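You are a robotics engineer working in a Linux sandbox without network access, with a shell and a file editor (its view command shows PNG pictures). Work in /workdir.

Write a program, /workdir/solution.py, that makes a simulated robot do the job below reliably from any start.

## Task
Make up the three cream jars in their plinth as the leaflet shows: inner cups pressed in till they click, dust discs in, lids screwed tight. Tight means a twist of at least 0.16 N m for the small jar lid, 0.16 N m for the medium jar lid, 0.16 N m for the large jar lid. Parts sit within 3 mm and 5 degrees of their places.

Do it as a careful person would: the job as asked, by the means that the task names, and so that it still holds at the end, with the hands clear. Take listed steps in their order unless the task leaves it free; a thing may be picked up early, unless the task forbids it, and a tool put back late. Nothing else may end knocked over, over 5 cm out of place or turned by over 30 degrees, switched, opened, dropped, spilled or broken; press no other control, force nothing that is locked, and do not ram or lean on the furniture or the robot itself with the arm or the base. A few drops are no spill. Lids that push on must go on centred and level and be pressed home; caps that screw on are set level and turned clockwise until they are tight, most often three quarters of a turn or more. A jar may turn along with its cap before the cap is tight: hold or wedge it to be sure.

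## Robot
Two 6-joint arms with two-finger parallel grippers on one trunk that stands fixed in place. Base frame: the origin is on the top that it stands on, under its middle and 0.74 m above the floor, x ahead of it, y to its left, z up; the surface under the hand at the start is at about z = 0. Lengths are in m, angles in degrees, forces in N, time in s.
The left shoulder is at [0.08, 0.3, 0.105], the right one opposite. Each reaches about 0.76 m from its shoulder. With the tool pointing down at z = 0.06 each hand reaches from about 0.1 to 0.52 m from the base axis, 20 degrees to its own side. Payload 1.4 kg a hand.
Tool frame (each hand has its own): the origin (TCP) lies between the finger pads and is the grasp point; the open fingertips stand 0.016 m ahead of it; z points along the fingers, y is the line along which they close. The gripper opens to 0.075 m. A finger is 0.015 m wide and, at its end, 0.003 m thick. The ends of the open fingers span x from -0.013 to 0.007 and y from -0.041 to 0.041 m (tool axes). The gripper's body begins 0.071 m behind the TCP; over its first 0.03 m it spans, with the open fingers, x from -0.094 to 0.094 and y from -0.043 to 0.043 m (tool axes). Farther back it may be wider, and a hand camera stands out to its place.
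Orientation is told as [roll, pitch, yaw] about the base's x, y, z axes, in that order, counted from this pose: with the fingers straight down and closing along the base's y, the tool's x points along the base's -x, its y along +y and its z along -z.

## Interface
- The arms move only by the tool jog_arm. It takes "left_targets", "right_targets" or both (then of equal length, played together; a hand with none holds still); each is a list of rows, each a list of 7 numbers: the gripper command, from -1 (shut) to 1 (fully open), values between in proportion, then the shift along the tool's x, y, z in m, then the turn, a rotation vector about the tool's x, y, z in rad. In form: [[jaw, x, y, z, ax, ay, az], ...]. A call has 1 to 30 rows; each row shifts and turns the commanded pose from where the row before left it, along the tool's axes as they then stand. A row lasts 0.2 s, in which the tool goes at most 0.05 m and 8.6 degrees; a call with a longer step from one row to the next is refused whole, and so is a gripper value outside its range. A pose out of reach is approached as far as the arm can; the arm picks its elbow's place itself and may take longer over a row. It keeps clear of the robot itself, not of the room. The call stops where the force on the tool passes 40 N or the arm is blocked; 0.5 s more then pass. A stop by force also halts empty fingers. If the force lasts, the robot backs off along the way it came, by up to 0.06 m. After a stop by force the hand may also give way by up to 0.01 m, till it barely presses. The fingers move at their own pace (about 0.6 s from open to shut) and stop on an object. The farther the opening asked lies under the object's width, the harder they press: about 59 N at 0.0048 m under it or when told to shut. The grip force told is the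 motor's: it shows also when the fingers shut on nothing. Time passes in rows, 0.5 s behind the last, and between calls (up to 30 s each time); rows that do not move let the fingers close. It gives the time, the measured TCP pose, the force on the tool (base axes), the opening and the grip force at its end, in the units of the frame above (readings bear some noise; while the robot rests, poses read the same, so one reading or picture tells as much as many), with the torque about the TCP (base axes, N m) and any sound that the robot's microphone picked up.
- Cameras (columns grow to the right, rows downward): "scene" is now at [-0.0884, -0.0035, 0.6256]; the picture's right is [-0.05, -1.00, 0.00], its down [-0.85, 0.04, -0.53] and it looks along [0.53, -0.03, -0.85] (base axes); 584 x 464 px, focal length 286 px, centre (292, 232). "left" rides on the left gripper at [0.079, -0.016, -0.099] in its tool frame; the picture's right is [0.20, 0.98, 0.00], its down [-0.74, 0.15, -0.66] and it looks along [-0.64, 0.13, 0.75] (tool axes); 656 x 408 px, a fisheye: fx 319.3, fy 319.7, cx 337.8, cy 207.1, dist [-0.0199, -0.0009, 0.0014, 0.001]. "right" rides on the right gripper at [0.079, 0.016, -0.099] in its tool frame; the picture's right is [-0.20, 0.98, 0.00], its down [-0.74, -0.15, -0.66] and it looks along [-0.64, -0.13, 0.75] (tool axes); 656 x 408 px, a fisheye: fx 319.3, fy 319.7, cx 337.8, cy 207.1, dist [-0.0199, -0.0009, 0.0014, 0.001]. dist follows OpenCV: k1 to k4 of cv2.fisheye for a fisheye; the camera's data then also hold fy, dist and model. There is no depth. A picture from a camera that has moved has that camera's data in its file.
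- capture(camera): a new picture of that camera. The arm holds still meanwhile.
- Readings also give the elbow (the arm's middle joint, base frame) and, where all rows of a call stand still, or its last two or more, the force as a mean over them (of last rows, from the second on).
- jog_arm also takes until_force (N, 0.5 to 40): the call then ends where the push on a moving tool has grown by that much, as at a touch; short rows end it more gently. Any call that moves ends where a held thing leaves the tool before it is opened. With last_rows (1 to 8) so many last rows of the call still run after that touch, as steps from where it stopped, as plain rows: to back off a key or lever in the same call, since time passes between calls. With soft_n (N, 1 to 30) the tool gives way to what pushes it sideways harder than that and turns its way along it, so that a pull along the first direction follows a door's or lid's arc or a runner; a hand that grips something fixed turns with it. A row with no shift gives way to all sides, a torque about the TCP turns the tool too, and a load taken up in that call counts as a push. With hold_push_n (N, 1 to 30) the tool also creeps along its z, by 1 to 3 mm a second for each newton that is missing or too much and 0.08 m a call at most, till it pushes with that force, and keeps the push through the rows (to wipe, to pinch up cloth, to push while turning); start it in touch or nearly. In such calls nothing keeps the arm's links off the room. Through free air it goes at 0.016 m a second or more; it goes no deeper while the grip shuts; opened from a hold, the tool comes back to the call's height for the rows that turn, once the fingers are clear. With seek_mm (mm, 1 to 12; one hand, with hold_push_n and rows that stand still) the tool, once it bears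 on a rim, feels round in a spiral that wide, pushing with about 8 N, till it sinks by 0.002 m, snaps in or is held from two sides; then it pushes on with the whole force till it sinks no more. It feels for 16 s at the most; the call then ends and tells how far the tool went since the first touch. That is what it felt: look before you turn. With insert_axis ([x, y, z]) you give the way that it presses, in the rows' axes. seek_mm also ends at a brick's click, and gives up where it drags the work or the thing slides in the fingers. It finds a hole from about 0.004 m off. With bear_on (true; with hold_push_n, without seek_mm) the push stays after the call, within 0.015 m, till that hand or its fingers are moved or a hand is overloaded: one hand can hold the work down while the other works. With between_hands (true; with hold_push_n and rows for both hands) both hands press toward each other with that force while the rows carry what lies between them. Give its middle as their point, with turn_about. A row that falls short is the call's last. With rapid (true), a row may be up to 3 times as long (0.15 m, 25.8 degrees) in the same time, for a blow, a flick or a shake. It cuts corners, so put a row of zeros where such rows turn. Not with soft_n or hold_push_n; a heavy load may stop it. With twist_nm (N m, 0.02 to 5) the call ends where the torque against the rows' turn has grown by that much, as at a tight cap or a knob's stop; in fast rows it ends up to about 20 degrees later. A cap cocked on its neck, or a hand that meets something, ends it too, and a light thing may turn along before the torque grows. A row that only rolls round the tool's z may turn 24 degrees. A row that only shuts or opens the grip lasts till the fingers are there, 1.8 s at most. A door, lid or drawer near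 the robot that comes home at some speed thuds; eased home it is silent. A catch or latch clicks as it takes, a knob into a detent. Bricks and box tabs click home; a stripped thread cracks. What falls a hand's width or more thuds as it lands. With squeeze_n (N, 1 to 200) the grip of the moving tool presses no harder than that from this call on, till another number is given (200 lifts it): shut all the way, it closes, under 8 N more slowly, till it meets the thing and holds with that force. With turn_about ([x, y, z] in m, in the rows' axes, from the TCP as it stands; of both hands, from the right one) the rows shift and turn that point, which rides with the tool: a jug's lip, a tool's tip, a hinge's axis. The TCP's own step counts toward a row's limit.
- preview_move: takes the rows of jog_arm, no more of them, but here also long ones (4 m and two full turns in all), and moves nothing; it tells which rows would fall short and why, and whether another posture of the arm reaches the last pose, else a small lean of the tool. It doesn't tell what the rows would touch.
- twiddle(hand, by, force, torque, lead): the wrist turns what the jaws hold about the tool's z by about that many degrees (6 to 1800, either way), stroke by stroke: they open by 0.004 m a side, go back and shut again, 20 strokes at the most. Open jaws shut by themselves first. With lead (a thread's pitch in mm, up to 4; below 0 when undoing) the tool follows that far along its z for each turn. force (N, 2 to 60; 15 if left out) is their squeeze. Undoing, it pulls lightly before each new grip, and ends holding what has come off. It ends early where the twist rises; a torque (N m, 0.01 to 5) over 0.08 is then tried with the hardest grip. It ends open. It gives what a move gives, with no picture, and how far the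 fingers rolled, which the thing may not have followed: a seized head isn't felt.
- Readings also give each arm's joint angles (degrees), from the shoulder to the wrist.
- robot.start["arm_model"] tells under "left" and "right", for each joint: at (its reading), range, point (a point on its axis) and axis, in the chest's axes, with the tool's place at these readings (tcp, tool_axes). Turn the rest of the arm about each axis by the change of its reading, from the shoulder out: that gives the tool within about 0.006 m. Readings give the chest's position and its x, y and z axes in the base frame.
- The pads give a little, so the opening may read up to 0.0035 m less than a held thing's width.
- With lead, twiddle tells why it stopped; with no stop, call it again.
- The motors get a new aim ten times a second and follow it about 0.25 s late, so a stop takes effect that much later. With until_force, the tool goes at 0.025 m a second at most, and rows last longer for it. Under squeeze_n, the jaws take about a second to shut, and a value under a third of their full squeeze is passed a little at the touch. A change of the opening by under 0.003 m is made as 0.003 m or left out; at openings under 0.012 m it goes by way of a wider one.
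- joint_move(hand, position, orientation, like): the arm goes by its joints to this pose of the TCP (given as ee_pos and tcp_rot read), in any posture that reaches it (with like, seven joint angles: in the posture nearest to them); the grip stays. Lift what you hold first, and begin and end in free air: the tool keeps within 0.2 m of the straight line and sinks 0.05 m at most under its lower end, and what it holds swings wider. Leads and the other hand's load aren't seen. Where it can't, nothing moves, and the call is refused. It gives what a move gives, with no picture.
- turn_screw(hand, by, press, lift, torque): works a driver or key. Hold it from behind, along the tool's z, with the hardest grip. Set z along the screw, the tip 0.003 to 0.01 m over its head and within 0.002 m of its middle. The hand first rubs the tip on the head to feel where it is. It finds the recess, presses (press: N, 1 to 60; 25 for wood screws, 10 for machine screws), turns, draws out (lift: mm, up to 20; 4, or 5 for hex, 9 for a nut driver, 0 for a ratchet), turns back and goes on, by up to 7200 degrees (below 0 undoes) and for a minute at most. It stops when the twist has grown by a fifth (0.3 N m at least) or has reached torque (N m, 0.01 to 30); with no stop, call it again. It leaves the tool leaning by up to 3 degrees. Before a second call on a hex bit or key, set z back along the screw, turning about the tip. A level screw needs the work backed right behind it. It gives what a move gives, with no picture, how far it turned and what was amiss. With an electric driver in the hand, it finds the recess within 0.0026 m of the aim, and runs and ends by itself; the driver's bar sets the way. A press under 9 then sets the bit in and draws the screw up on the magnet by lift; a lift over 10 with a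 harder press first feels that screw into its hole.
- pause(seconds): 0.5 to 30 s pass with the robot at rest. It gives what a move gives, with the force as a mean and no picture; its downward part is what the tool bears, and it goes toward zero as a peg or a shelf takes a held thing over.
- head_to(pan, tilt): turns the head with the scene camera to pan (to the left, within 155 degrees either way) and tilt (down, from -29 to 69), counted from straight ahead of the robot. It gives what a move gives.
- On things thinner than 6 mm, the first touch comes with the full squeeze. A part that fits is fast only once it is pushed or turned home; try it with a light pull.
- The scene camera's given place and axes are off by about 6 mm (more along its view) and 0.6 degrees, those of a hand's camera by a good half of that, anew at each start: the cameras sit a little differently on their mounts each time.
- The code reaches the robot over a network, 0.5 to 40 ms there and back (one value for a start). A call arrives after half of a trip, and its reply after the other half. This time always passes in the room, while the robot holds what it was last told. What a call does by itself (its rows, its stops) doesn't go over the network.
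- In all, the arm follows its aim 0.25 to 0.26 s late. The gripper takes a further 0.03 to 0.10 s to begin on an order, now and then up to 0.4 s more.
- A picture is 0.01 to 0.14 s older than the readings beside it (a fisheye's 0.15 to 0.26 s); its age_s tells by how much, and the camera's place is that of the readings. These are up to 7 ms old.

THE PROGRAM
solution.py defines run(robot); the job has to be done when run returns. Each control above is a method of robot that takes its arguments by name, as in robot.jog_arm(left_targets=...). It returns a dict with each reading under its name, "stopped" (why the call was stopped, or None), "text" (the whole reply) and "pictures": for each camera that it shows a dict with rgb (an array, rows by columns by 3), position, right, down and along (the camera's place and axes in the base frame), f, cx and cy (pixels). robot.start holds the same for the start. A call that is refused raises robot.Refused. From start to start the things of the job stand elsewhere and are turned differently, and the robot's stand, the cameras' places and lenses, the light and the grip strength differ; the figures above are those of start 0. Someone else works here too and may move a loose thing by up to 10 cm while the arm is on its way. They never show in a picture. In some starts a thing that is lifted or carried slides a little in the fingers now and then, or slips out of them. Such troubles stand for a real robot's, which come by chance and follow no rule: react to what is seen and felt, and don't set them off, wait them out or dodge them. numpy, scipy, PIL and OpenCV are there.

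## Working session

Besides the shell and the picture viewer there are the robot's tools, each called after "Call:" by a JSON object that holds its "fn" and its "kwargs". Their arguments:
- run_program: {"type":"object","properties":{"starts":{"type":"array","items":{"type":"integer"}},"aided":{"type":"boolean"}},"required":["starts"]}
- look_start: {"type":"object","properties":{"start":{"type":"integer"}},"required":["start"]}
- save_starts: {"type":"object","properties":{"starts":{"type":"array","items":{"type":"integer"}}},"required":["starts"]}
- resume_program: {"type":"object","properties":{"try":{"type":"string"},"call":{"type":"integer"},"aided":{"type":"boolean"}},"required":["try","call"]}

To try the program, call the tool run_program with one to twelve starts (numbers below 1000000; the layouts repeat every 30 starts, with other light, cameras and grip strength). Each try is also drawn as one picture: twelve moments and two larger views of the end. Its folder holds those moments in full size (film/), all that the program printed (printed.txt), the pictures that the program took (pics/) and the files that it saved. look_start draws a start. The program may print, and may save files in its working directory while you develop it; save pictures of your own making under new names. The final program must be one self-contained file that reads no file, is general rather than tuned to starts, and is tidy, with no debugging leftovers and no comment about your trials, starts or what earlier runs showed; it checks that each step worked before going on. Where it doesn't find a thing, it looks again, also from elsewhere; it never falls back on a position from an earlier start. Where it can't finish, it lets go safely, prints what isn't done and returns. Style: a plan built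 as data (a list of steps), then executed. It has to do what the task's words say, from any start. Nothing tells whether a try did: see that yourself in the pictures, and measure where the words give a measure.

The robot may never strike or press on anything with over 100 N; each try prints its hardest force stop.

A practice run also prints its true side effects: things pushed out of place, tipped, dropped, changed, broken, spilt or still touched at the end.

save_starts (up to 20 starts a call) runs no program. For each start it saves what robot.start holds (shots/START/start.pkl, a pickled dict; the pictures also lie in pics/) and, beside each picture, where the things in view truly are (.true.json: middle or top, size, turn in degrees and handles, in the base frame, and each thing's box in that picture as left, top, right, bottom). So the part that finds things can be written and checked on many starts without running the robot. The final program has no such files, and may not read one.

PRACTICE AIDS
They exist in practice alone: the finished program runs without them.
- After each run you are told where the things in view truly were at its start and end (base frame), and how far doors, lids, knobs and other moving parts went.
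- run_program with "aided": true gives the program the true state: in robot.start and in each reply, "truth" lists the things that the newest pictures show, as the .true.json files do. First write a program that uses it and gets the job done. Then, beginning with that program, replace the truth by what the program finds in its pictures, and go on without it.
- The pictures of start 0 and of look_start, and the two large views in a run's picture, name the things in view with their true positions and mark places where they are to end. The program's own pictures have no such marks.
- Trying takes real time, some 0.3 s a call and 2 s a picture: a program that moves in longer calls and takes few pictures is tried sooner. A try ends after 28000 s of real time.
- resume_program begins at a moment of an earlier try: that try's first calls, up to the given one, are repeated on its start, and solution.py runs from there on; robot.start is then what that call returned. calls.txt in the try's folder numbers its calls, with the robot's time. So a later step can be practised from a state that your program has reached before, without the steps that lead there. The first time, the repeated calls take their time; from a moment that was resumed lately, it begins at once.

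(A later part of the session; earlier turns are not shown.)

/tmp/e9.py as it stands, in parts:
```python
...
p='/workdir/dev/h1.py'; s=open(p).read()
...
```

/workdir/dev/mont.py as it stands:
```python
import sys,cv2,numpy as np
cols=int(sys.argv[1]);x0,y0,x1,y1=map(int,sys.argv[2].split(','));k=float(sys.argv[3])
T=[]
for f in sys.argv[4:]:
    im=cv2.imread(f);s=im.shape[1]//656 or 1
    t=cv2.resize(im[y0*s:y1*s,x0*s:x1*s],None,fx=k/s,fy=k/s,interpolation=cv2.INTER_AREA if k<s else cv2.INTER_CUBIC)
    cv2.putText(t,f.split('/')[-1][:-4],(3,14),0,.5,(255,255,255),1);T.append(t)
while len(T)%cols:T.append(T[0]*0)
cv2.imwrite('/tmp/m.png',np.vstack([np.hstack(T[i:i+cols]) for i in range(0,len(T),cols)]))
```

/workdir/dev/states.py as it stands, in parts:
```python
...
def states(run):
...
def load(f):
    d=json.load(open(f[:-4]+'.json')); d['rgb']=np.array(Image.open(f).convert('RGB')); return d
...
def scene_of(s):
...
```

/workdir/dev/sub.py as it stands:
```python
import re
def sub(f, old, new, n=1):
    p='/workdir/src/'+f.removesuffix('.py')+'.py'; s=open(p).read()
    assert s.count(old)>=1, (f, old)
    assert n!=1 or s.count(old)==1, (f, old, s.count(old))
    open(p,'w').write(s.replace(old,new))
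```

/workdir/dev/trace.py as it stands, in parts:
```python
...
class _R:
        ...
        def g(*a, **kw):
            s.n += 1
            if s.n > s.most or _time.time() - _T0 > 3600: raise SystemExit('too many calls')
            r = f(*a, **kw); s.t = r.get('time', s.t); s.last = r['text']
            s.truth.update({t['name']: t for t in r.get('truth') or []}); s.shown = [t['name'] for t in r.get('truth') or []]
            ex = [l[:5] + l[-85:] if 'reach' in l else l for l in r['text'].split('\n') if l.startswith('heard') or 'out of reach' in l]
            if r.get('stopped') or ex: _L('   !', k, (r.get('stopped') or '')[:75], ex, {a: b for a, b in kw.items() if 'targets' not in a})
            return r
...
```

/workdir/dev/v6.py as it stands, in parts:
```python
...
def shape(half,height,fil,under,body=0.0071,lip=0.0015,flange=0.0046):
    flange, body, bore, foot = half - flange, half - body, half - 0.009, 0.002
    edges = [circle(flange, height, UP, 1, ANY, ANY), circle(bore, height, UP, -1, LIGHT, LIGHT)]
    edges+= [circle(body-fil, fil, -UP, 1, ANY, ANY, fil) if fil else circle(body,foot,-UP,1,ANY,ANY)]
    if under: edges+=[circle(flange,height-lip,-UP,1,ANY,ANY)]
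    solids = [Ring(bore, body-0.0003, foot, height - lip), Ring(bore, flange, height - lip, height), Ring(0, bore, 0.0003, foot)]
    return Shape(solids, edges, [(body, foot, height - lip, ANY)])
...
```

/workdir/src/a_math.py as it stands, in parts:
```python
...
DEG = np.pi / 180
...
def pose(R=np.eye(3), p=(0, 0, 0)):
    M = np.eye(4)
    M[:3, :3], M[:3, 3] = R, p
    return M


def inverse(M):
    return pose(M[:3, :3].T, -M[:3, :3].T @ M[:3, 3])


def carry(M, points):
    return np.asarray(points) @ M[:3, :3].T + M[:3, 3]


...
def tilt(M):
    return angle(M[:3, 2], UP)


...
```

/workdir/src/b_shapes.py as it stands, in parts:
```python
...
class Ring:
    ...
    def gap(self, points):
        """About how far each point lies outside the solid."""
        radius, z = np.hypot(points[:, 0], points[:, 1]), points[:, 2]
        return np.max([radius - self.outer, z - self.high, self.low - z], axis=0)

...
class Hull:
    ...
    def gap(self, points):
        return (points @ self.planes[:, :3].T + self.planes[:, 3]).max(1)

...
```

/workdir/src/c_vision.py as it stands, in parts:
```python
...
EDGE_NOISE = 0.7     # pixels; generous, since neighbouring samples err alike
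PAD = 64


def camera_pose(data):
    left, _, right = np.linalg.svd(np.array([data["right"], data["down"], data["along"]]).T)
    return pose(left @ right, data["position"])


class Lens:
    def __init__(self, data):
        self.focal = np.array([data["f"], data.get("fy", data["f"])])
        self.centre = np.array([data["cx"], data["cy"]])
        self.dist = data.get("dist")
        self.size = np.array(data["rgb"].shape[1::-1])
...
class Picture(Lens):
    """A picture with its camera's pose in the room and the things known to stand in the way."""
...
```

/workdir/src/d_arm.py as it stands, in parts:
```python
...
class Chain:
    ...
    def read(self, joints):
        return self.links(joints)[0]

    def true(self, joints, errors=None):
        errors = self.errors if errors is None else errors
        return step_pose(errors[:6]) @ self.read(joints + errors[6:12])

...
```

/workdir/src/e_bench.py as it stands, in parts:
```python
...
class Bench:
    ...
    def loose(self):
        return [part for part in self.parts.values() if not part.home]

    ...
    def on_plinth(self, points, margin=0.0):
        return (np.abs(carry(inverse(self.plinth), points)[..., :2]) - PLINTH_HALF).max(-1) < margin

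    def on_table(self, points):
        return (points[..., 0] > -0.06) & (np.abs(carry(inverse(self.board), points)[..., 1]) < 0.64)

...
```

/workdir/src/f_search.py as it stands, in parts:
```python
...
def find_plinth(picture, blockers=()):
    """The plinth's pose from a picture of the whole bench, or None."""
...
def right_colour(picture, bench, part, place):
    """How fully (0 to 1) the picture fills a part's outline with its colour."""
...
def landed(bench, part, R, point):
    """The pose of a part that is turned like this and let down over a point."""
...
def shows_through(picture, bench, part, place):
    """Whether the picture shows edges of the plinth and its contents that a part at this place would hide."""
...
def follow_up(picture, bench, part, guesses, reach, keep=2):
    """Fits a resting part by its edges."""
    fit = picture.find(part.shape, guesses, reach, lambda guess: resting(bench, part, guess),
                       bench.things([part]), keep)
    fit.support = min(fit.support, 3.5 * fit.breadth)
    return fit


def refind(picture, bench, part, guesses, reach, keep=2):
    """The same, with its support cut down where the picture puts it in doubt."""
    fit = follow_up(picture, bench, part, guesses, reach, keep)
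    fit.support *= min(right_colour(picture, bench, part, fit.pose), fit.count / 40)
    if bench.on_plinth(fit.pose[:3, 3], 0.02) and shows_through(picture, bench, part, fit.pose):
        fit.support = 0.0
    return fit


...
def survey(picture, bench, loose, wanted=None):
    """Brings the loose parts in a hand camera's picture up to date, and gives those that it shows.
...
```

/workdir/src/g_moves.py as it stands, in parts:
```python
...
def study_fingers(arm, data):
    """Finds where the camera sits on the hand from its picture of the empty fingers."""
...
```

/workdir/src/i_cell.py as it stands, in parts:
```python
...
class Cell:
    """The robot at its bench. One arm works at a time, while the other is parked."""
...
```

View /tmp/m.png

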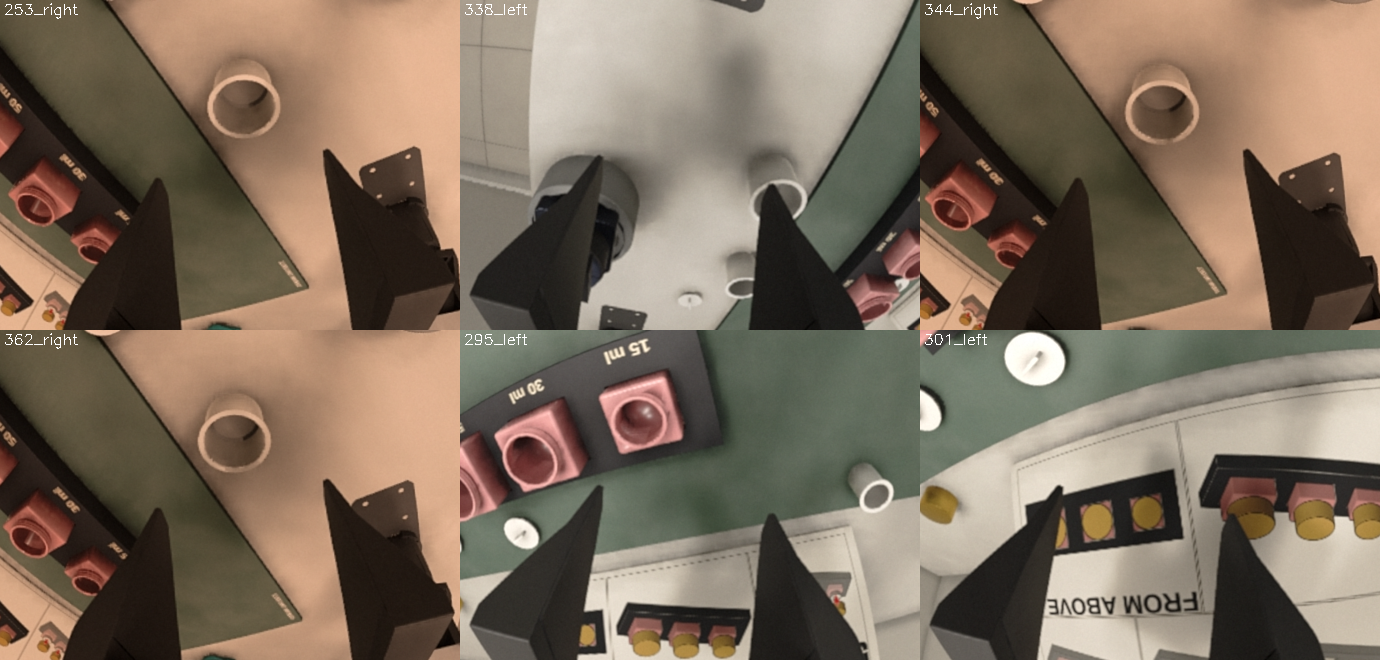

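```bash
cd /workdir; sed -n 1,30p src/b_shapes.py; cat > /tmp/t.py <<'EOF'
exec(open('/workdir/dev/states.py').read())
np.set_printoptions(precision=2)
S=states('032_start72')
for s in S:
    if s['n'] in (221,300):
        b,pic=scene_of(s); p=b.parts['cup',2]
        fit=follow_up(pic,b,p,[landed(b,p,np.eye(3),np.array([.168,.07,0]))],0.01)
        print(s['n'],'edge support %.2f'%fit.support,'colour %.2f'%right_colour(pic,b,p,fit.pose))
def white(rgb):
    px=np.log(np.float32(rgb[::4,::4]).reshape(-1,3)+12); px=px[px.max(1)<np.log(262)]
    bright=px[px.sum(1)>np.percentile(px.sum(1),70)]
    return np.median(bright[:,0]-bright[:,1]),np.median(bright[:,1]-bright[:,2]),np.median(np.exp(bright[:,1])-12)
for side in ('left','right','scene'):
    w=np.array([white(load(s['file'])['rgb']) for s in S if s['side']==side]); print(side,np.percentile(w,(0,10,50,90,100),axis=0).T.tolist().__repr__()[:0],np.percentile(w,(0,10,50,90,100),axis=0).T)
seen={}
for d in sorted(glob.glob('/workdir/runs/*_start*'))+sorted(glob.glob('/workdir/shots/*')):
    k=d.split('start')[-1].split('/')[-1]
    if k not in seen and os.path.exists(d+'/pics/000_left.png'): seen[k]=[white(np.array(Image.open(f'{d}/pics/000_{c}.png').convert('RGB'))) for c in ('left','right','scene')]
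W=np.array(list(seen.values())); print(len(W))
for i,c in enumerate(('left','right','scene')): print(c); print(np.percentile(W[:,i],(0,5,25,50,75,95,100),axis=0).T)
print(seen['72'])
EOF
python3 /tmp/t.py
```

```text
from a_math import *
# ---------------------------------------------------------------- shapes

# Colour keys: which of a picture's three channels rises on stepping onto a face across its edge.
LIGHT, PINK, GOLD = np.eye(3)
DARK, ANY, UNSEEN = -LIGHT, np.zeros(3), np.full(3, np.nan)
CHANNELS = np.array([[0.33, 0.34, 0.33], [1.0, -1.0, 0.0], [0.5, 0.25, -0.75]], np.float32)


class Ring:
    """A solid ring or cylinder about the z axis."""

    def __init__(self, inner, outer, low, high):
        self.inner, self.outer, self.low, self.high = inner, outer, low, high

    def cuts(self, points, eye, margin):
        """Whether the solid, grown by margin, stands between each point and the eye."""
        ray = eye - points
        rise = np.where(np.abs(ray[:, 2]) < 1e-9, 1e-9, ray[:, 2])
        ends = (np.array([[self.low - margin], [self.high + margin]]) - points[:, 2]) / rise
        first, last = ends.min(0).clip(0, 1), ends.max(0).clip(0, 1)
        start, ray = points[:, :2], ray[:, :2]
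        nearest = np.clip(-dot(start, ray) / (dot(ray, ray) + 1e-12), first, last)
        radius = [np.linalg.norm(start + t[:, None] * ray, axis=1) for t in (nearest, first, last)]
        return ((last > first) & (radius[0] < self.outer + margin)
                & (np.maximum(radius[1], radius[2]) > self.inner - margin))

    def gap(self, points):
        """About how far each point lies outside the solid."""
        radius, z = np.hypot(points[:, 0], points[:, 1]), points[:, 2]
221 edge support 0.85 colour 0.00
300 edge support 0.83 colour 0.00
left  [[  0.04   0.04   0.05   0.05   0.05]
 [  0.06   0.07   0.08   0.08   0.09]
 [146.   159.   186.   206.   217.  ]]
right  [[  0.23   0.23   0.23   0.23   0.23]
 [  0.2    0.2    0.21   0.21   0.21]
 [128.   135.6  151.   167.4  177.  ]]
scene  [[  0.01   0.01   0.01   0.01   0.01]
 [  0.06   0.06   0.06   0.06   0.06]
 [148.   148.   148.   149.   149.  ]]
55
left
[[ -0.02  -0.01   0.01   0.03   0.05   0.08   0.14]
 [  0.01   0.02   0.05   0.07   0.09   0.11   0.14]
 [135.   141.7  160.   171.   180.   196.6  204.  ]]
right
[[ -0.05  -0.01   0.02   0.04   0.06   0.09   0.23]
 [  0.     0.02   0.05   0.08   0.1    0.14   0.21]
 [135.   144.1  153.   162.   177.5  200.   207.  ]]
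scene
[[ -0.03  -0.03   0.01   0.04   0.06   0.1    0.12]
 [ -0.01   0.01   0.05   0.08   0.1    0.13   0.14]
 [136.   148.8  157.   168.   180.5  193.2  198.  ]]
[(np.float32(0.04505253), np.float32(0.074108124), np.float32(181.99997)), (np.float32(0.23252344), np.float32(0.20763922), np.float32(148.99998)), (np.float32(0.0061535835), np.float32(0.057819843), np.float32(155.99998))]
```

```bash
cd /workdir; cat > /tmp/t.py <<'EOF'
exec(open('/workdir/dev/states.py').read())
np.set_printoptions(precision=3)
def white(f):
    px=np.float32(Image.open(f).convert('RGB'))[::4,::4].reshape(-1,3); px=px[px.max(1)<250]
    br=px[px.sum(1)>np.percentile(px.sum(1),70)]; m=np.median(br/br[:,1:2],axis=0)
    return np.log(m[0]),-np.log(m[2]),np.log(np.median(br[:,1]))
D={c:[] for c in ('left','right','scene')}; A={c:[] for c in D}; SP={c:[] for c in D}
for d in sorted(glob.glob('/workdir/runs/03[12]_*')):
    for c in D:
        w=np.array([white(f) for f in sorted(glob.glob(f'{d}/pics/*_{c}.png'))[1::4] or [f'{d}/pics/000_{c}.png']]); w0=white(f'{d}/pics/000_{c}.png')
        D[c].append(w0-np.median(w,0)); A[c].append(w0); SP[c].append(np.abs(w-np.median(w,0)).max(0))
for c in D: print(c,'start-minus-median min',np.min(D[c],0),'max',np.max(D[c],0),'| start median',np.median(A[c],0),'| worst single',np.max(SP[c],0))
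EOF
python3 /tmp/t.py; grep -n "Picture(\|Lens(\|\"pictures\"\|\.rgb" src/*.py | cut -c1-170; python3 dev/mont.py 4 0,0,656,408 0.5 runs/032_start72/pics/000_left.png runs/032_start72/pics/000_right.png runs/032_start74/pics/000_left.png runs/032_start74/pics/000_right.png runs/032_start93/pics/000_left.png runs/032_start93/pics/000_right.png runs/032_start73/pics/000_left.png runs/032_start73/pics/000_right.png
```

```text
left start-minus-median min [-0.001 -0.002 -0.177] max [0.007 0.011 0.085] | start median [0.041 0.08  5.136] | worst single [0.018 0.026 0.292]
right start-minus-median min [-0.001 -0.003 -0.151] max [0.007 0.014 0.122] | start median [0.048 0.092 5.109] | worst single [0.011 0.023 0.222]
scene start-minus-median min [-0.005 -0.007  0.011] max [-0.    -0.     0.061] | start median [0.046 0.079 5.124] | worst single [0.    0.    0.007]
src/c_vision.py:59:class Picture(Lens):
src/c_vision.py:65:        self.rgb = np.float32(data["rgb"])
src/c_vision.py:66:        self.channels = self.rgb @ CHANNELS.T
src/d_arm.py:34:        self.told_mount = inverse(self.read(self.home)) @ camera_pose(start["pictures"][side])
src/f_search.py:65:    filled = np.mean([weights @ (shades(picture.rgb[at[:, 1], at[:, 0]]) == part.colour) for at in inside])
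src/f_search.py:74:    rgb = cv2.remap(picture.rgb, pixels, None, cv2.INTER_LINEAR)
src/g_moves.py:150:    picture = Picture(arm.robot.capture(camera=arm.side)["pictures"][arm.side], arm.tool @ arm.chain.mount())
src/g_moves.py:204:    picture = Picture(data, arm.chain.told_mount)
src/g_moves.py:241:    lens, choices = Lens(arm.robot.start["pictures"][arm.side]), []
src/i_cell.py:26:        data = self.robot.capture(camera="scene")["pictures"]["scene"]
src/i_cell.py:27:        return Picture(data, camera_pose(data))
src/j_steps.py:16:    bench, data = cell.bench, cell.robot.start["pictures"]["scene"]
src/j_steps.py:17:    plinth = find_plinth(Picture(data, camera_pose(data)))
src/j_steps.py:31:    fingers = arm.chain.finger_views or study_fingers(arm, cell.robot.start["pictures"][arm.side])
src/j_steps.py:37:                fingers = study_fingers(arm, cell.robot.capture(camera=arm.side)["pictures"][arm.side])
```

View /tmp/m.png

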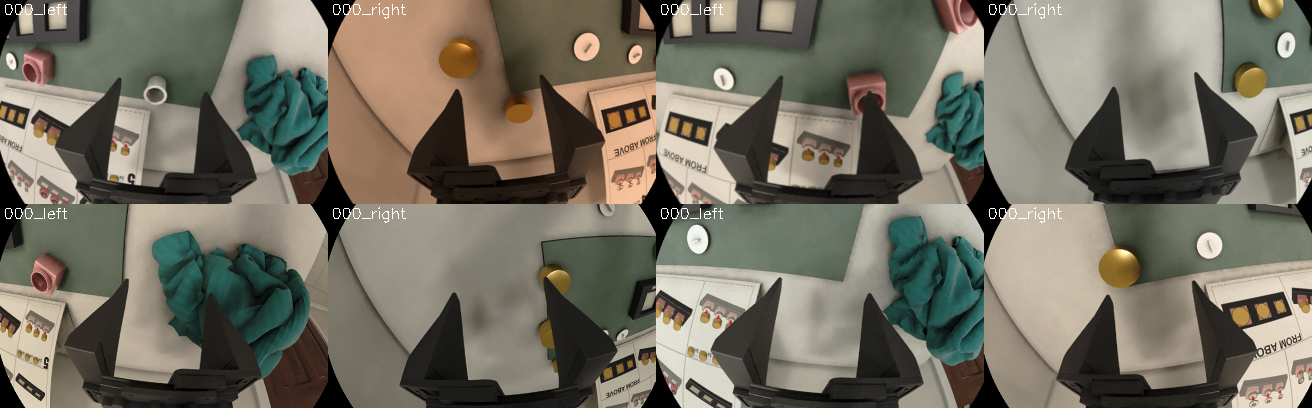

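```bash
cd /workdir; cat > /tmp/e.py <<'EOF'
exec(open('/workdir/dev/sub.py').read())
sub('c_vision', '''PAD = 64

''', '''PAD = 64
TABLE_HUE = np.array([1.045, 1.0, 0.92])      # to a camera without a colour cast


def balanced(rgb):
    """A picture freed of colour cast and poor exposure, by the table that makes up its bright part."""
    samples = np.float32(rgb[::4, ::4]).reshape(-1, 3)
    samples = samples[samples.max(1) < 250]
    bright = np.median(samples[samples.sum(1) >= np.percentile(samples.sum(1), 80)], axis=0) + 0.1
    gains = np.float32(TABLE_HUE * np.clip(bright[1], 155, 210) / bright)
    return np.minimum(rgb * gains, 255 * gains.min())

''')
sub('c_vision', 'self.rgb = np.float32(data["rgb"])', 'self.rgb = balanced(data["rgb"])')
EOF
python3 /tmp/e.py; cat > /tmp/t.py <<'EOF'
exec(open('/workdir/dev/states.py').read())
for s in states('032_start72'):
    if s['n'] in (221,300,257,262):
        b,pic=scene_of(s); p=b.parts['cup',2]; p.pose=None; p.sure=False
        r=survey(pic,b,b.loose(),p); print(s['n'],pic.rgb.dtype,[q.name for q in r],p.pose is not None and (p.middle*1e3,tilt(p.pose)/DEG, b.leaflet[0].gap(carry(inverse(b.leaflet[1])@p.pose,p.shape.corners)).min()*1e3))
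EOF
python3 /tmp/t.py; df -h /workdir | tail -1; du -sh shots runs
```

```text
221 float32 ['large inner cup'] (array([169.2,  71.2,  21.1]), np.float64(0.5603112157297889), np.float64(291.591468377439))
257 float32 ['small inner cup', 'large inner cup', 'medium dust disc'] (array([534.5,   0.2,  27.6]), np.float64(99.68956681046222), np.float64(-22.44392328227475))
262 float32 ['medium dust disc', 'large dust disc', 'large inner cup'] (array([543.4, 198. ,  28.5]), np.float64(100.68926788160167), np.float64(-29.111096535849107))
300 float32 ['large inner cup'] (array([169.4,  71.4,  20.3]), np.float64(0.45815437471500936), np.float64(291.11951265453996))
/dev/vda        252G  8.6G   73G  11% /
103M	shots
7.0G	runs
```

Call:
{"fn": "save_starts", "kwargs": {"starts": [1000,1001,1002,1003,1004,1005,1006,1007,1008,1009,1010,1011,1012,1013,1014,1015,1016,1017,1018,1019]}}

```text
shots/1000: start.pkl, pics/000_scene.true.json, pics/000_right.true.json, pics/000_left.true.json
shots/1001: start.pkl, pics/000_scene.true.json, pics/000_right.true.json, pics/000_left.true.json
shots/1002: start.pkl, pics/000_scene.true.json, pics/000_right.true.json, pics/000_left.true.json
shots/1003: start.pkl, pics/000_scene.true.json, pics/000_right.true.json, pics/000_left.true.json
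shots/1004: start.pkl, pics/000_scene.true.json, pics/000_right.true.json, pics/000_left.true.json
shots/1005: start.pkl, pics/000_scene.true.json, pics/000_right.true.json, pics/000_left.true.json
shots/1006: start.pkl, pics/000_scene.true.json, pics/000_right.true.json, pics/000_left.true.json
shots/1007: start.pkl, pics/000_scene.true.json, pics/000_right.true.json, pics/000_left.true.json
shots/1008: start.pkl, pics/000_scene.true.json, pics/000_right.true.json, pics/000_left.true.json
shots/1009: start.pkl, pics/000_scene.true.json, pics/000_right.true.json, pics/000_left.true.json
shots/1010: start.pkl, pics/000_scene.true.json, pics/000_right.true.json, pics/000_left.true.json
shots/1011: start.pkl, pics/000_scene.true.json, pics/000_right.true.json, pics/000_left.true.json
shots/1012: start.pkl, pics/000_scene.true.json, pics/000_right.true.json, pics/000_left.true.json
shots/1013: start.pkl, pics/000_scene.true.json, pics/000_right.true.json, pics/000_left.true.json
shots/1014: start.pkl, pics/000_scene.true.json, pics/000_right.true.json, pics/000_left.true.json
shots/1015: start.pkl, pics/000_scene.true.json, pics/000_right.true.json, pics/000_left.true.json
shots/1016: start.pkl, pics/000_scene.true.json, pics/000_right.true.json, pics/000_left.true.json
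shots/1017: start.pkl, pics/000_scene.true.json, pics/000_right.true.json, pics/000_left.true.json
shots/1018: start.pkl, pics/000_scene.true.json, pics/000_right.true.json, pics/000_left.true.json
shots/1019: start.pkl, pics/000_scene.true.json, pics/000_right.true.json, pics/000_left.true.json
```

```bash
cd /workdir; cat > /tmp/e.py <<'EOF'
exec(open('/workdir/dev/sub.py').read())
sub('f_search', '''    if bench.on_plinth(fit.pose[:3, 3], 0.02) and shows_through(picture, bench, part, fit.pose):
        fit.support = 0.0
''', '''    if (bench.in_leaflet(carry(fit.pose, part.shape.corners))
            or bench.on_plinth(fit.pose[:3, 3], 0.02) and shows_through(picture, bench, part, fit.pose)):
        fit.support = 0.0
''')
sub('e_bench', '''    def on_table(self, points):
''', '''    def in_leaflet(self, points):
        shape, place = self.leaflet
        return shape.gap(carry(inverse(place), points)).min() < -0.02

    def on_table(self, points):
''')
EOF
python3 /tmp/e.py; python3 /tmp/t.py; cat dev/q3.py
```

```text
221 float32 ['large inner cup'] (array([169.2,  71.2,  21.1]), np.float64(0.5603112157297889), np.float64(291.591468377439))
257 float32 ['small inner cup', 'large inner cup', 'medium dust disc'] (array([534.1,  -4.4,  24. ]), np.float64(82.2661855495852), np.float64(-19.9524863836214))
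262 float32 ['medium dust disc', 'large dust disc'] False
300 float32 ['large inner cup'] (array([169.4,  71.4,  20.3]), np.float64(0.45815437471500936), np.float64(291.11951265453996))
"scene search on the saved starts, against the truth"
import sys;A=sys.argv;sys.argv=['x','99','0']
exec(open('/workdir/dev/h1.py').read())
import collections
C=collections.Counter()
for s in range(int(A[1]),30,2):
    cell=setup(s); b=cell.bench; true={p:p.middle for p in b.parts.values() if p.pose is not None}
    d=cell.robot.start['pictures']['scene']; pic=Picture(d,camera_pose(d))
    pic.camera=b.plinth@inverse(find_plinth(pic))@pic.camera
    for p in b.parts.values(): p.pose=None; p.sure=False
    bl=[(c,p) for c,p in blobs(pic,b) if not b.on_plinth(p,-0.004) and not any(a.masks(pic.camera[:3,3],p) for a in cell.arms)]
    seek(pic,b,b.loose(),bl,recognise,8,GLIMPSED); out=[]
    for p,t in true.items():
        k='none' if p.pose is None else 'ok' if np.linalg.norm((p.middle-t)[:2])<.025 else 'wrong'
        if k!='ok' and (any(a.masks(pic.camera[:3,3],t) for a in cell.arms) or pic.hidden(t[None],[(hand_shape(.075),a.tool) for a in cell.arms],.02)[0]): k+='-masked'
        C[p.kind,k]+=1
        if k in('none','wrong'): out.append(f'{p.name} {k}')
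    print(s,sum(c==0 for c,_ in bl),out,flush=True)
print(sorted(C.items()))
```

Call:
{"fn": "save_starts", "kwargs": {"starts": [1020,1021,1022,1023,1024,1025,1026,1027,1028,1029,1030,1031,1032,1033,1034,1035,1036,1037,1038,1039]}}

```text
shots/1020: start.pkl, pics/000_scene.true.json, pics/000_right.true.json, pics/000_left.true.json
shots/1021: start.pkl, pics/000_scene.true.json, pics/000_right.true.json, pics/000_left.true.json
shots/1022: start.pkl, pics/000_scene.true.json, pics/000_right.true.json, pics/000_left.true.json
shots/1023: start.pkl, pics/000_scene.true.json, pics/000_right.true.json, pics/000_left.true.json
shots/1024: start.pkl, pics/000_scene.true.json, pics/000_right.true.json, pics/000_left.true.json
shots/1025: start.pkl, pics/000_scene.true.json, pics/000_right.true.json, pics/000_left.true.json
shots/1026: start.pkl, pics/000_scene.true.json, pics/000_right.true.json, pics/000_left.true.json
shots/1027: start.pkl, pics/000_scene.true.json, pics/000_right.true.json, pics/000_left.true.json
shots/1028: start.pkl, pics/000_scene.true.json, pics/000_right.true.json, pics/000_left.true.json
shots/1029: start.pkl, pics/000_scene.true.json, pics/000_right.true.json, pics/000_left.true.json
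shots/1030: start.pkl, pics/000_scene.true.json, pics/000_right.true.json, pics/000_left.true.json
shots/1031: start.pkl, pics/000_scene.true.json, pics/000_right.true.json, pics/000_left.true.json
shots/1032: start.pkl, pics/000_scene.true.json, pics/000_right.true.json, pics/000_left.true.json
shots/1033: start.pkl, pics/000_scene.true.json, pics/000_right.true.json, pics/000_left.true.json
shots/1034: start.pkl, pics/000_scene.true.json, pics/000_right.true.json, pics/000_left.true.json
shots/1035: start.pkl, pics/000_scene.true.json, pics/000_right.true.json, pics/000_left.true.json
shots/1036: start.pkl, pics/000_scene.true.json, pics/000_right.true.json, pics/000_left.true.json
shots/1037: start.pkl, pics/000_scene.true.json, pics/000_right.true.json, pics/000_left.true.json
shots/1038: start.pkl, pics/000_scene.true.json, pics/000_right.true.json, pics/000_left.true.json
shots/1039: start.pkl, pics/000_scene.true.json, pics/000_right.true.json, pics/000_left.true.json
```

Call:
{"fn": "save_starts", "kwargs": {"starts": [1040,1041,1042,1043,1044,1045,1046,1047,1048,1049,1050,1051,1052,1053,1054,1055,1056,1057,1058,1059]}}

```text
shots/1040: start.pkl, pics/000_scene.true.json, pics/000_right.true.json, pics/000_left.true.json
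shots/1041: start.pkl, pics/000_scene.true.json, pics/000_right.true.json, pics/000_left.true.json
shots/1042: start.pkl, pics/000_scene.true.json, pics/000_right.true.json, pics/000_left.true.json
shots/1043: start.pkl, pics/000_scene.true.json, pics/000_right.true.json, pics/000_left.true.json
shots/1044: start.pkl, pics/000_scene.true.json, pics/000_right.true.json, pics/000_left.true.json
shots/1045: start.pkl, pics/000_scene.true.json, pics/000_right.true.json, pics/000_left.true.json
shots/1046: start.pkl, pics/000_scene.true.json, pics/000_right.true.json, pics/000_left.true.json
shots/1047: start.pkl, pics/000_scene.true.json, pics/000_right.true.json, pics/000_left.true.json
shots/1048: start.pkl, pics/000_scene.true.json, pics/000_right.true.json, pics/000_left.true.json
shots/1049: start.pkl, pics/000_scene.true.json, pics/000_right.true.json, pics/000_left.true.json
shots/1050: start.pkl, pics/000_scene.true.json, pics/000_right.true.json, pics/000_left.true.json
shots/1051: start.pkl, pics/000_scene.true.json, pics/000_right.true.json, pics/000_left.true.json
shots/1052: start.pkl, pics/000_scene.true.json, pics/000_right.true.json, pics/000_left.true.json
shots/1053: start.pkl, pics/000_scene.true.json, pics/000_right.true.json, pics/000_left.true.json
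shots/1054: start.pkl, pics/000_scene.true.json, pics/000_right.true.json, pics/000_left.true.json
shots/1055: start.pkl, pics/000_scene.true.json, pics/000_right.true.json, pics/000_left.true.json
shots/1056: start.pkl, pics/000_scene.true.json, pics/000_right.true.json, pics/000_left.true.json
shots/1057: start.pkl, pics/000_scene.true.json, pics/000_right.true.json, pics/000_left.true.json
shots/1058: start.pkl, pics/000_scene.true.json, pics/000_right.true.json, pics/000_left.true.json
shots/1059: start.pkl, pics/000_scene.true.json, pics/000_right.true.json, pics/000_left.true.json
```

Call:
{"fn": "save_starts", "kwargs": {"starts": [1060,1061,1062,1063,1064,1065,1066,1067,1068,1069,1070,1071,1072,1073,1074,1075,1076,1077,1078,1079]}}

```text
shots/1060: start.pkl, pics/000_scene.true.json, pics/000_right.true.json, pics/000_left.true.json
shots/1061: start.pkl, pics/000_scene.true.json, pics/000_right.true.json, pics/000_left.true.json
shots/1062: start.pkl, pics/000_scene.true.json, pics/000_right.true.json, pics/000_left.true.json
shots/1063: start.pkl, pics/000_scene.true.json, pics/000_right.true.json, pics/000_left.true.json
shots/1064: start.pkl, pics/000_scene.true.json, pics/000_right.true.json, pics/000_left.true.json
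shots/1065: start.pkl, pics/000_scene.true.json, pics/000_right.true.json, pics/000_left.true.json
shots/1066: start.pkl, pics/000_scene.true.json, pics/000_right.true.json, pics/000_left.true.json
shots/1067: start.pkl, pics/000_scene.true.json, pics/000_right.true.json, pics/000_left.true.json
shots/1068: start.pkl, pics/000_scene.true.json, pics/000_right.true.json, pics/000_left.true.json
shots/1069: start.pkl, pics/000_scene.true.json, pics/000_right.true.json, pics/000_left.true.json
shots/1070: start.pkl, pics/000_scene.true.json, pics/000_right.true.json, pics/000_left.true.json
shots/1071: start.pkl, pics/000_scene.true.json, pics/000_right.true.json, pics/000_left.true.json
shots/1072: start.pkl, pics/000_scene.true.json, pics/000_right.true.json, pics/000_left.true.json
shots/1073: start.pkl, pics/000_scene.true.json, pics/000_right.true.json, pics/000_left.true.json
shots/1074: start.pkl, pics/000_scene.true.json, pics/000_right.true.json, pics/000_left.true.json
shots/1075: start.pkl, pics/000_scene.true.json, pics/000_right.true.json, pics/000_left.true.json
shots/1076: start.pkl, pics/000_scene.true.json, pics/000_right.true.json, pics/000_left.true.json
shots/1077: start.pkl, pics/000_scene.true.json, pics/000_right.true.json, pics/000_left.true.json
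shots/1078: start.pkl, pics/000_scene.true.json, pics/000_right.true.json, pics/000_left.true.json
shots/1079: start.pkl, pics/000_scene.true.json, pics/000_right.true.json, pics/000_left.true.json
```

Call:
{"fn": "save_starts", "kwargs": {"starts": [1080,1081,1082,1083,1084,1085,1086,1087,1088,1089,1090,1091,1092,1093,1094,1095,1096,1097,1098,1099]}}

```text
shots/1080: start.pkl, pics/000_scene.true.json, pics/000_right.true.json, pics/000_left.true.json
shots/1081: start.pkl, pics/000_scene.true.json, pics/000_right.true.json, pics/000_left.true.json
shots/1082: start.pkl, pics/000_scene.true.json, pics/000_right.true.json, pics/000_left.true.json
shots/1083: start.pkl, pics/000_scene.true.json, pics/000_right.true.json, pics/000_left.true.json
shots/1084: start.pkl, pics/000_scene.true.json, pics/000_right.true.json, pics/000_left.true.json
shots/1085: start.pkl, pics/000_scene.true.json, pics/000_right.true.json, pics/000_left.true.json
shots/1086: start.pkl, pics/000_scene.true.json, pics/000_right.true.json, pics/000_left.true.json
shots/1087: start.pkl, pics/000_scene.true.json, pics/000_right.true.json, pics/000_left.true.json
shots/1088: start.pkl, pics/000_scene.true.json, pics/000_right.true.json, pics/000_left.true.json
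shots/1089: start.pkl, pics/000_scene.true.json, pics/000_right.true.json, pics/000_left.true.json
shots/1090: start.pkl, pics/000_scene.true.json, pics/000_right.true.json, pics/000_left.true.json
shots/1091: start.pkl, pics/000_scene.true.json, pics/000_right.true.json, pics/000_left.true.json
shots/1092: start.pkl, pics/000_scene.true.json, pics/000_right.true.json, pics/000_left.true.json
shots/1093: start.pkl, pics/000_scene.true.json, pics/000_right.true.json, pics/000_left.true.json
shots/1094: start.pkl, pics/000_scene.true.json, pics/000_right.true.json, pics/000_left.true.json
shots/1095: start.pkl, pics/000_scene.true.json, pics/000_right.true.json, pics/000_left.true.json
shots/1096: start.pkl, pics/000_scene.true.json, pics/000_right.true.json, pics/000_left.true.json
shots/1097: start.pkl, pics/000_scene.true.json, pics/000_right.true.json, pics/000_left.true.json
shots/1098: start.pkl, pics/000_scene.true.json, pics/000_right.true.json, pics/000_left.true.json
shots/1099: start.pkl, pics/000_scene.true.json, pics/000_right.true.json, pics/000_left.true.json
```

Call:
{"fn": "save_starts", "kwargs": {"starts": [1100,1101,1102,1103,1104,1105,1106,1107,1108,1109,1110,1111,1112,1113,1114,1115,1116,1117,1118,1119]}}

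```text
shots/1100: start.pkl, pics/000_scene.true.json, pics/000_right.true.json, pics/000_left.true.json
shots/1101: start.pkl, pics/000_scene.true.json, pics/000_right.true.json, pics/000_left.true.json
shots/1102: start.pkl, pics/000_scene.true.json, pics/000_right.true.json, pics/000_left.true.json
shots/1103: start.pkl, pics/000_scene.true.json, pics/000_right.true.json, pics/000_left.true.json
shots/1104: start.pkl, pics/000_scene.true.json, pics/000_right.true.json, pics/000_left.true.json
shots/1105: start.pkl, pics/000_scene.true.json, pics/000_right.true.json, pics/000_left.true.json
shots/1106: start.pkl, pics/000_scene.true.json, pics/000_right.true.json, pics/000_left.true.json
shots/1107: start.pkl, pics/000_scene.true.json, pics/000_right.true.json, pics/000_left.true.json
shots/1108: start.pkl, pics/000_scene.true.json, pics/000_right.true.json, pics/000_left.true.json
shots/1109: start.pkl, pics/000_scene.true.json, pics/000_right.true.json, pics/000_left.true.json
shots/1110: start.pkl, pics/000_scene.true.json, pics/000_right.true.json, pics/000_left.true.json
shots/1111: start.pkl, pics/000_scene.true.json, pics/000_right.true.json, pics/000_left.true.json
shots/1112: start.pkl, pics/000_scene.true.json, pics/000_right.true.json, pics/000_left.true.json
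shots/1113: start.pkl, pics/000_scene.true.json, pics/000_right.true.json, pics/000_left.true.json
shots/1114: start.pkl, pics/000_scene.true.json, pics/000_right.true.json, pics/000_left.true.json
shots/1115: start.pkl, pics/000_scene.true.json, pics/000_right.true.json, pics/000_left.true.json
shots/1116: start.pkl, pics/000_scene.true.json, pics/000_right.true.json, pics/000_left.true.json
shots/1117: start.pkl, pics/000_scene.true.json, pics/000_right.true.json, pics/000_left.true.json
shots/1118: start.pkl, pics/000_scene.true.json, pics/000_right.true.json, pics/000_left.true.json
shots/1119: start.pkl, pics/000_scene.true.json, pics/000_right.true.json, pics/000_left.true.json
```

Call:
{"fn": "save_starts", "kwargs": {"starts": [1120,1121,1122,1123,1124,1125,1126,1127,1128,1129,1130,1131,1132,1133,1134,1135,1136,1137,1138,1139]}}

```text
shots/1120: start.pkl, pics/000_scene.true.json, pics/000_right.true.json, pics/000_left.true.json
shots/1121: start.pkl, pics/000_scene.true.json, pics/000_right.true.json, pics/000_left.true.json
shots/1122: start.pkl, pics/000_scene.true.json, pics/000_right.true.json, pics/000_left.true.json
shots/1123: start.pkl, pics/000_scene.true.json, pics/000_right.true.json, pics/000_left.true.json
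shots/1124: start.pkl, pics/000_scene.true.json, pics/000_right.true.json, pics/000_left.true.json
shots/1125: start.pkl, pics/000_scene.true.json, pics/000_right.true.json, pics/000_left.true.json
shots/1126: start.pkl, pics/000_scene.true.json, pics/000_right.true.json, pics/000_left.true.json
shots/1127: start.pkl, pics/000_scene.true.json, pics/000_right.true.json, pics/000_left.true.json
shots/1128: start.pkl, pics/000_scene.true.json, pics/000_right.true.json, pics/000_left.true.json
shots/1129: start.pkl, pics/000_scene.true.json, pics/000_right.true.json, pics/000_left.true.json
shots/1130: start.pkl, pics/000_scene.true.json, pics/000_right.true.json, pics/000_left.true.json
shots/1131: start.pkl, pics/000_scene.true.json, pics/000_right.true.json, pics/000_left.true.json
shots/1132: start.pkl, pics/000_scene.true.json, pics/000_right.true.json, pics/000_left.true.json
shots/1133: start.pkl, pics/000_scene.true.json, pics/000_right.true.json, pics/000_left.true.json
shots/1134: start.pkl, pics/000_scene.true.json, pics/000_right.true.json, pics/000_left.true.json
shots/1135: start.pkl, pics/000_scene.true.json, pics/000_right.true.json, pics/000_left.true.json
shots/1136: start.pkl, pics/000_scene.true.json, pics/000_right.true.json, pics/000_left.true.json
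shots/1137: start.pkl, pics/000_scene.true.json, pics/000_right.true.json, pics/000_left.true.json
shots/1138: start.pkl, pics/000_scene.true.json, pics/000_right.true.json, pics/000_left.true.json
shots/1139: start.pkl, pics/000_scene.true.json, pics/000_right.true.json, pics/000_left.true.json
```

```bash
cd /workdir; sed -i 's/points)).min() < -0.02$/points)).min() < -0.017/' src/e_bench.py; grep -n "0.017" src/e_bench.py; cat > dev/w1.py <<'EOF'
"camera extremes and first looks on the saved starts"
exec(open('/workdir/dev/states.py').read())
from multiprocessing import Pool
import g_moves
class Rb: Refused=KeyError
def stats(rgb):
    f=np.float32(rgb); px=f[::4,::4].reshape(-1,3); sat=(px.max(1)>=250).mean(); px=px[px.max(1)<250]
    m=np.median(px[px.sum(1)>=np.percentile(px.sum(1),80)],0); g=f.mean(2)
    h,w=g.shape; g=g[h//6:-h//6,w//4:-w//4]
    grain=np.median(np.abs(g-cv2.blur(g,(3,3))))
    a=np.hypot(*np.gradient(g)); b=np.hypot(*np.gradient(cv2.GaussianBlur(g,(0,0),1.5))); k=b>np.percentile(b,99)
    return [np.log(m[0]/m[1]),np.log(m[1]/m[2]),m[1],grain,a[k].mean()/b[k].mean(),sat]
def one(s):
    rb=Rb(); rb.start=pickle.load(open(f'/workdir/shots/{s}/start.pkl','rb')); P=rb.start['pictures']; cell=Cell(rb); out={}
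    th={t['name']:t for t in json.load(open(f'/workdir/shots/{s}/pics/000_scene.true.json'))['things']}
    sup=[]; old=Picture.find
    def f(self,*a,**k): r=old(self,*a,**k); sup.append(r.support); return r
    Picture.find=f
    pic=Picture(P['scene'],camera_pose(P['scene'])); pl=find_plinth(pic)
    out['scene']=stats(P['scene']['rgb'])+[sup[-1]]; err=None if pl is None else np.linalg.norm(pl[:2,3]-th['jar plinth']['centre'][:2])
    for a in cell.arms: study_fingers(a,P[a.side]); out[a.side]=stats(P[a.side]['rgb'])+[sup[-1]]
    Picture.find=old
    return s,out,err
if __name__=='__main__':
    with Pool(2) as p: R=p.map(one,list(range(30))+list(range(1000,1140)),4)
    pickle.dump(R,open('/tmp/w1.pkl','wb')); np.set_printoptions(precision=2)
    print('plinth missing',[s for s,o,e in R if e is None],'far',[(s,round(e,3)) for s,o,e in R if e and e>0.03])
    for c in ('scene','left','right'):
        A=np.array([o[c] for s,o,e in R]); print(c)
        for i,n in enumerate(('r/g','g/b','level','grain','sharp','sat','support')):
            o=np.argsort(A[:,i]); print('  %-8s'%n,np.percentile(A[:,i],(0,2,10,50,90,98,100)),'low',[R[k][0] for k in o[:3]],'high',[R[k][0] for k in o[::-1][:3]])
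EOF
time python3 dev/w1.py
```

```text
96:        return shape.gap(carry(inverse(place), points)).min() < -0.017
plinth missing [] far []
scene
  r/g      [-0.08 -0.04 -0.01  0.03  0.07  0.11  0.12] low [1000, 1031, 1050] high [7, 14, 1100]
  g/b      [-0.02  0.01  0.02  0.07  0.12  0.15  0.2 ] low [26, 24, 2] high [1082, 14, 1108]
  level    [141.   147.38 158.   175.   197.   211.86 233.  ] low [1129, 9, 1030] high [1132, 1031, 1046]
  grain    [0.59 0.67 0.74 1.07 1.63 1.87 1.93] low [1069, 1124, 1087] high [1138, 1054, 1033]
  sharp    [1.98 2.   2.03 2.29 2.55 2.64 2.69] low [1020, 10, 1090] high [1055, 1034, 1111]
  sat      [0.   0.   0.   0.   0.   0.01 0.03] low [1, 11, 10] high [1132, 1064, 1031]
  support  [0.55 0.59 0.7  0.8  0.86 0.89 0.91] low [1037, 1007, 1104] high [1014, 1075, 1079]
left
  r/g      [-0.24 -0.03 -0.01  0.03  0.07  0.1   0.13] low [1035, 1123, 1089] high [1119, 1065, 1006]
  g/b      [-0.07  0.02  0.03  0.07  0.12  0.15  0.15] low [1035, 1089, 11] high [1135, 1000, 1119]
  level    [135.   153.38 164.9  187.   206.   215.24 223.  ] low [1117, 22, 1037] high [20, 1046, 1123]
  grain    [0.37 0.37 0.44 0.69 1.15 1.32 1.37] low [1010, 1055, 1103] high [1009, 16, 1098]
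  sharp    [1.38 1.41 1.45 1.58 1.71 1.78 1.86] low [1063, 1119, 1052] high [1102, 1137, 1017]
  sat      [0.   0.   0.   0.   0.   0.04 0.11] low [0, 1, 2] high [1035, 7, 1119]
  support  [0.46 0.7  0.75 0.87 0.93 0.94 0.95] low [24, 3, 1044] high [1035, 1130, 1033]
right
  r/g      [-0.1  -0.03 -0.01  0.03  0.08  0.1   0.12] low [1076, 1023, 2] high [1139, 1009, 9]
  g/b      [-0.02  0.01  0.03  0.08  0.12  0.15  0.17] low [1076, 1023, 1029] high [1036, 1139, 20]
  level    [125.   135.52 149.   169.   200.1  209.62 215.  ] low [1102, 1009, 1001] high [1132, 1094, 1079]
  grain    [0.33 0.37 0.41 0.67 1.04 1.22 1.26] low [1007, 1009, 1] high [5, 1137, 1112]
  sharp    [1.42 1.47 1.54 1.7  1.86 1.92 2.  ] low [1106, 1098, 1020] high [1056, 1133, 1119]
  sat      [0.   0.   0.   0.   0.   0.01 0.05] low [1, 3, 6] high [1073, 1018, 1094]
  support  [0.77 0.81 0.85 0.91 0.95 0.96 0.96] low [1079, 1019, 16] high [1092, 27, 1137]
real	0m41.928s
user	1m19.003s
sys	0m2.234s
```

```bash
cd /workdir; grep -v "   plinth" runs/032_start76/log.txt | grep -B7 -A7 "passed its limit" | cut -c1-190; python3 dev/stats.py 032; (python3 dev/q3.py 0 > /tmp/a.txt & python3 dev/q3.py 1 > /tmp/b.txt; wait); cat /tmp/a.txt /tmp/b.txt | grep -v "\[\]$"
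```

```text
520 595   seated cup [-0.4 -0.5] h0.8 t0.2 s0.86/95 
520 595 DONE press the small inner cup home real 744
520 595 STEP put in the large dust disc
520 595   choose large dust disc [ 429.7 -236.8   17.2] t4 ['right'] ('right', 'pitch 0', 0.020499999999999997)
525 608   survey ['sdisc', 'mdisc', 'ldisc'] none []
525 608   choose large dust disc [ 431.2 -239.6   15.8] t1 ['right'] ('right', 'pitch 0', 0.020499999999999997)
530 618   poise True large dust disc [ 431.2 -240.7   15.9] t0 s0.94/90 
533 622    ! jog_arm stopped in row 1 (right hand): the force on the tool passed its limit at 40 [] {'squeeze_n': 15}
534 623   shut r p[ 429.8 -241.2   32.9] ff18.1 q6 73 room 19 F[-1.57, -0.31, -0.01] M-0.02 w2.4
538 626   grip True s0.94/58 [-0.4 -0.1 25. ] [1. 0.] w2.4
543 633   grip True s0.92/56 [-0.5 -0.1 24.9] [0.9 0.2] w2.4
543 633   jar s0.82/10 [-0.1  0.4 -0.1 -0.   0.   0. ]
547 636   grip True s0.89/54 [-0.6 -0.2 25. ] [1.2 0.5] w2.4
547 636   jar s0.84/10 [-0.1  0.4 -0.1 -0.   0.   0. ]
547 636   lined [-0.6 -0.2 13. ] tilt 0.4 r p[ 340.4 -126.7  102.1] ff18.0 q6 -33 room 7 F[-0.13, -0.24, 0.5] M0.0 w2.4
lower jar {1: 31, 2: 5}
lower cup {1: 35}
lower disc {1: 33, 2: 2}
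lower lid {1: 32, 2: 3}
seat jar none 0 of 36 | off,h,tilt min [ 0.1 -1.2  0.1] mean [ 0.7 -0.2  0.5] max [2.  2.  1.2] support min 0.67
seat cup none 0 of 35 | off,h,tilt min [ 0.  -0.1  0. ] mean [0.6 1.4 0.6] max [1.7 3.1 1.6] support min 0.80
seat cup* none 0 of 35 | off,h,tilt min [ 0.  -1.9  0.1] mean [0.7 0.5 0.5] max [1.8 1.6 1.6] support min 0.77
seat disc none 0 of 35 | off,h,tilt min [ 0.  -1.2  0.2] mean [0.8 0.7 1.2] max [2.4 3.4 4.7] support min 0.46
seat lid none 0 of 35 | off,h,tilt min [ 0.3 -0.3  0.1] mean [1.  2.1 0.8] max [1.9 3.7 2. ] support min 0.48
seat lid* none 0 of 35 | off,h,tilt min [ 0.  -0.7  0.1] mean [0.6 0.3 0.4] max [2.1 1.6 1.3] support min 0.66
clicks Counter({'24': 22, '28': 12, '30': 1})
{'poise False': 4, 'set down': 41, 'unsettled': 64, 'make_room: no hand can get at it': 1, 'lose: it slipped out of the fingers': 1, 'travel: it slipped out of the fingers': 1, 'line_up: it slipped out of the fingers': 1}
6 186 ['medium jar lid none']
28 178 ['small jar lid wrong', 'medium jar lid wrong', 'large jar lid none']
[(('cup', 'ok'), 45), (('disc', 'ok'), 45), (('jar', 'none-masked'), 3), (('jar', 'ok'), 42), (('lid', 'none'), 2), (('lid', 'none-masked'), 5), (('lid', 'ok'), 34), (('lid', 'wrong'), 2), (('lid', 'wrong-masked'), 2)]
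25 172 ['large jar lid none']
[(('cup', 'ok'), 45), (('disc', 'ok'), 45), (('jar', 'none-masked'), 3), (('jar', 'ok'), 41), (('jar', 'wrong-masked'), 1), (('lid', 'none'), 1), (('lid', 'none-masked'), 2), (('lid', 'ok'), 40), (('lid', 'wrong-masked'), 2)]
```

```bash
cd /workdir; timeout 570 python3 dev/v1.py 2>&1 | tail -30 | cut -c1-200
```

```text
('cup', 'lean') {'ok': 11, 'pose': 1}
('cup', 'side') {'ok': 54, 'miss': 1, 'pose': 3}
('cup', 'up') {'ok': 23, 'pose': 2}
('disc', 'down') {'ok': 21, 'false': 1}
('disc', 'lean') {'ok': 14, 'pose': 1}
('disc', 'up') {'ok': 64}
('jar', 'lean') {'ok': 3}
('jar', 'side') {'ok': 9}
('jar', 'up') {'ok': 14}
('lid', 'down') {'ok': 31, 'pose': 4}
('lid', 'lean') {'ok': 5}
('lid', 'side') {'ok': 10, 'pose': 1}
('lid', 'up') {'ok': 47}
1 lcup t87 o,m,o; 1 scup t67 o,p122,o; 11 slid t162 p151,o,o; 11 mdisc t24 o,p85,o; 14 mcup t86 o,o,p92; 14 sdisc t149 f,o,o; 22 slid t90 o,p90; 23 slid t180 o,p141,o; 4 scup t85 p122,p98; 8 llid t171
total Counter({'ok': 306, 'pose': 12, 'miss': 1, 'false': 1}) time 2.60
```

```bash
cd /workdir; for d in runs/03[0-2]_*; do awk -v d=${d##*_} '/STEP press/{n=0} /  push /{n++; l=$0; if(s){match($0,/F\[[^]]*\]/); split(substr($0,RSTART+2,RLENGTH-3),f,", "); printf "%d:%s/%.0f ", n,$4,f[3]; s=0}} /snap/{s=1} END{print d}' $d/log.txt; done | column -c 200; grep -l "push 30" runs/0[23]*/log.txt; f=$(grep -l "push 30" runs/032*/log.txt | head -1); grep -v "   plinth" $f | grep -B7 -A4 "push 30" | cut -c1-170
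```

```text
runs/026_start28/log.txt
runs/028_start12/log.txt
runs/028_start28/log.txt
runs/028_start3/log.txt
runs/028_start5/log.txt
runs/028_start7/log.txt
runs/030_start0/log.txt
runs/032_start77/log.txt
295 355 STEP press the large inner cup home
298 357   jar s0.76/26 [-0.2  0.1  0.3 -0.1  0.   0.5]
305 366   push 12 r p[334.7 -30.   89.1] ff0.5 q6 -40 room 16 F[2.85, 2.39, 8.85] M0.02 w41.1
306 367   push 18 r p[334.3 -29.9  88.1] ff0.4 q6 -40 room 17 F[2.52, 1.21, 11.87] M-0.02 w41.1
307 368   push 24 r p[333.9 -30.   87.3] ff0.3 q6 -40 room 19 F[2.08, 0.7, 16.4] M-0.03 w41.1
308 369   push 28 r p[333.5 -29.6  86.5] ff0.4 q6 -40 room 20 F[1.29, 0.09, 20.46] M0.04 w41.1
309 370    ! jog_arm  ['heard: snap'] {'hold_push_n': 30}
309 370   push 30 r p[333.7 -29.3  85.4] ff0.3 q6 -40 room 21 F[0.61, -1.06, 24.05] M-0.01 w41.1
310 373   eased r p[334.1 -29.7  88.2] ff0.5 q6 -40 room 18 F[-2.65, -2.57, 9.6] M-0.02 w41.1
318 379   seated cup [ 0.6 -0.3] h0.4 t0.5 s0.88/97 
318 379 DONE press the large inner cup home real 472
318 379 STEP put in the medium inner cupbash: column: command not found
```

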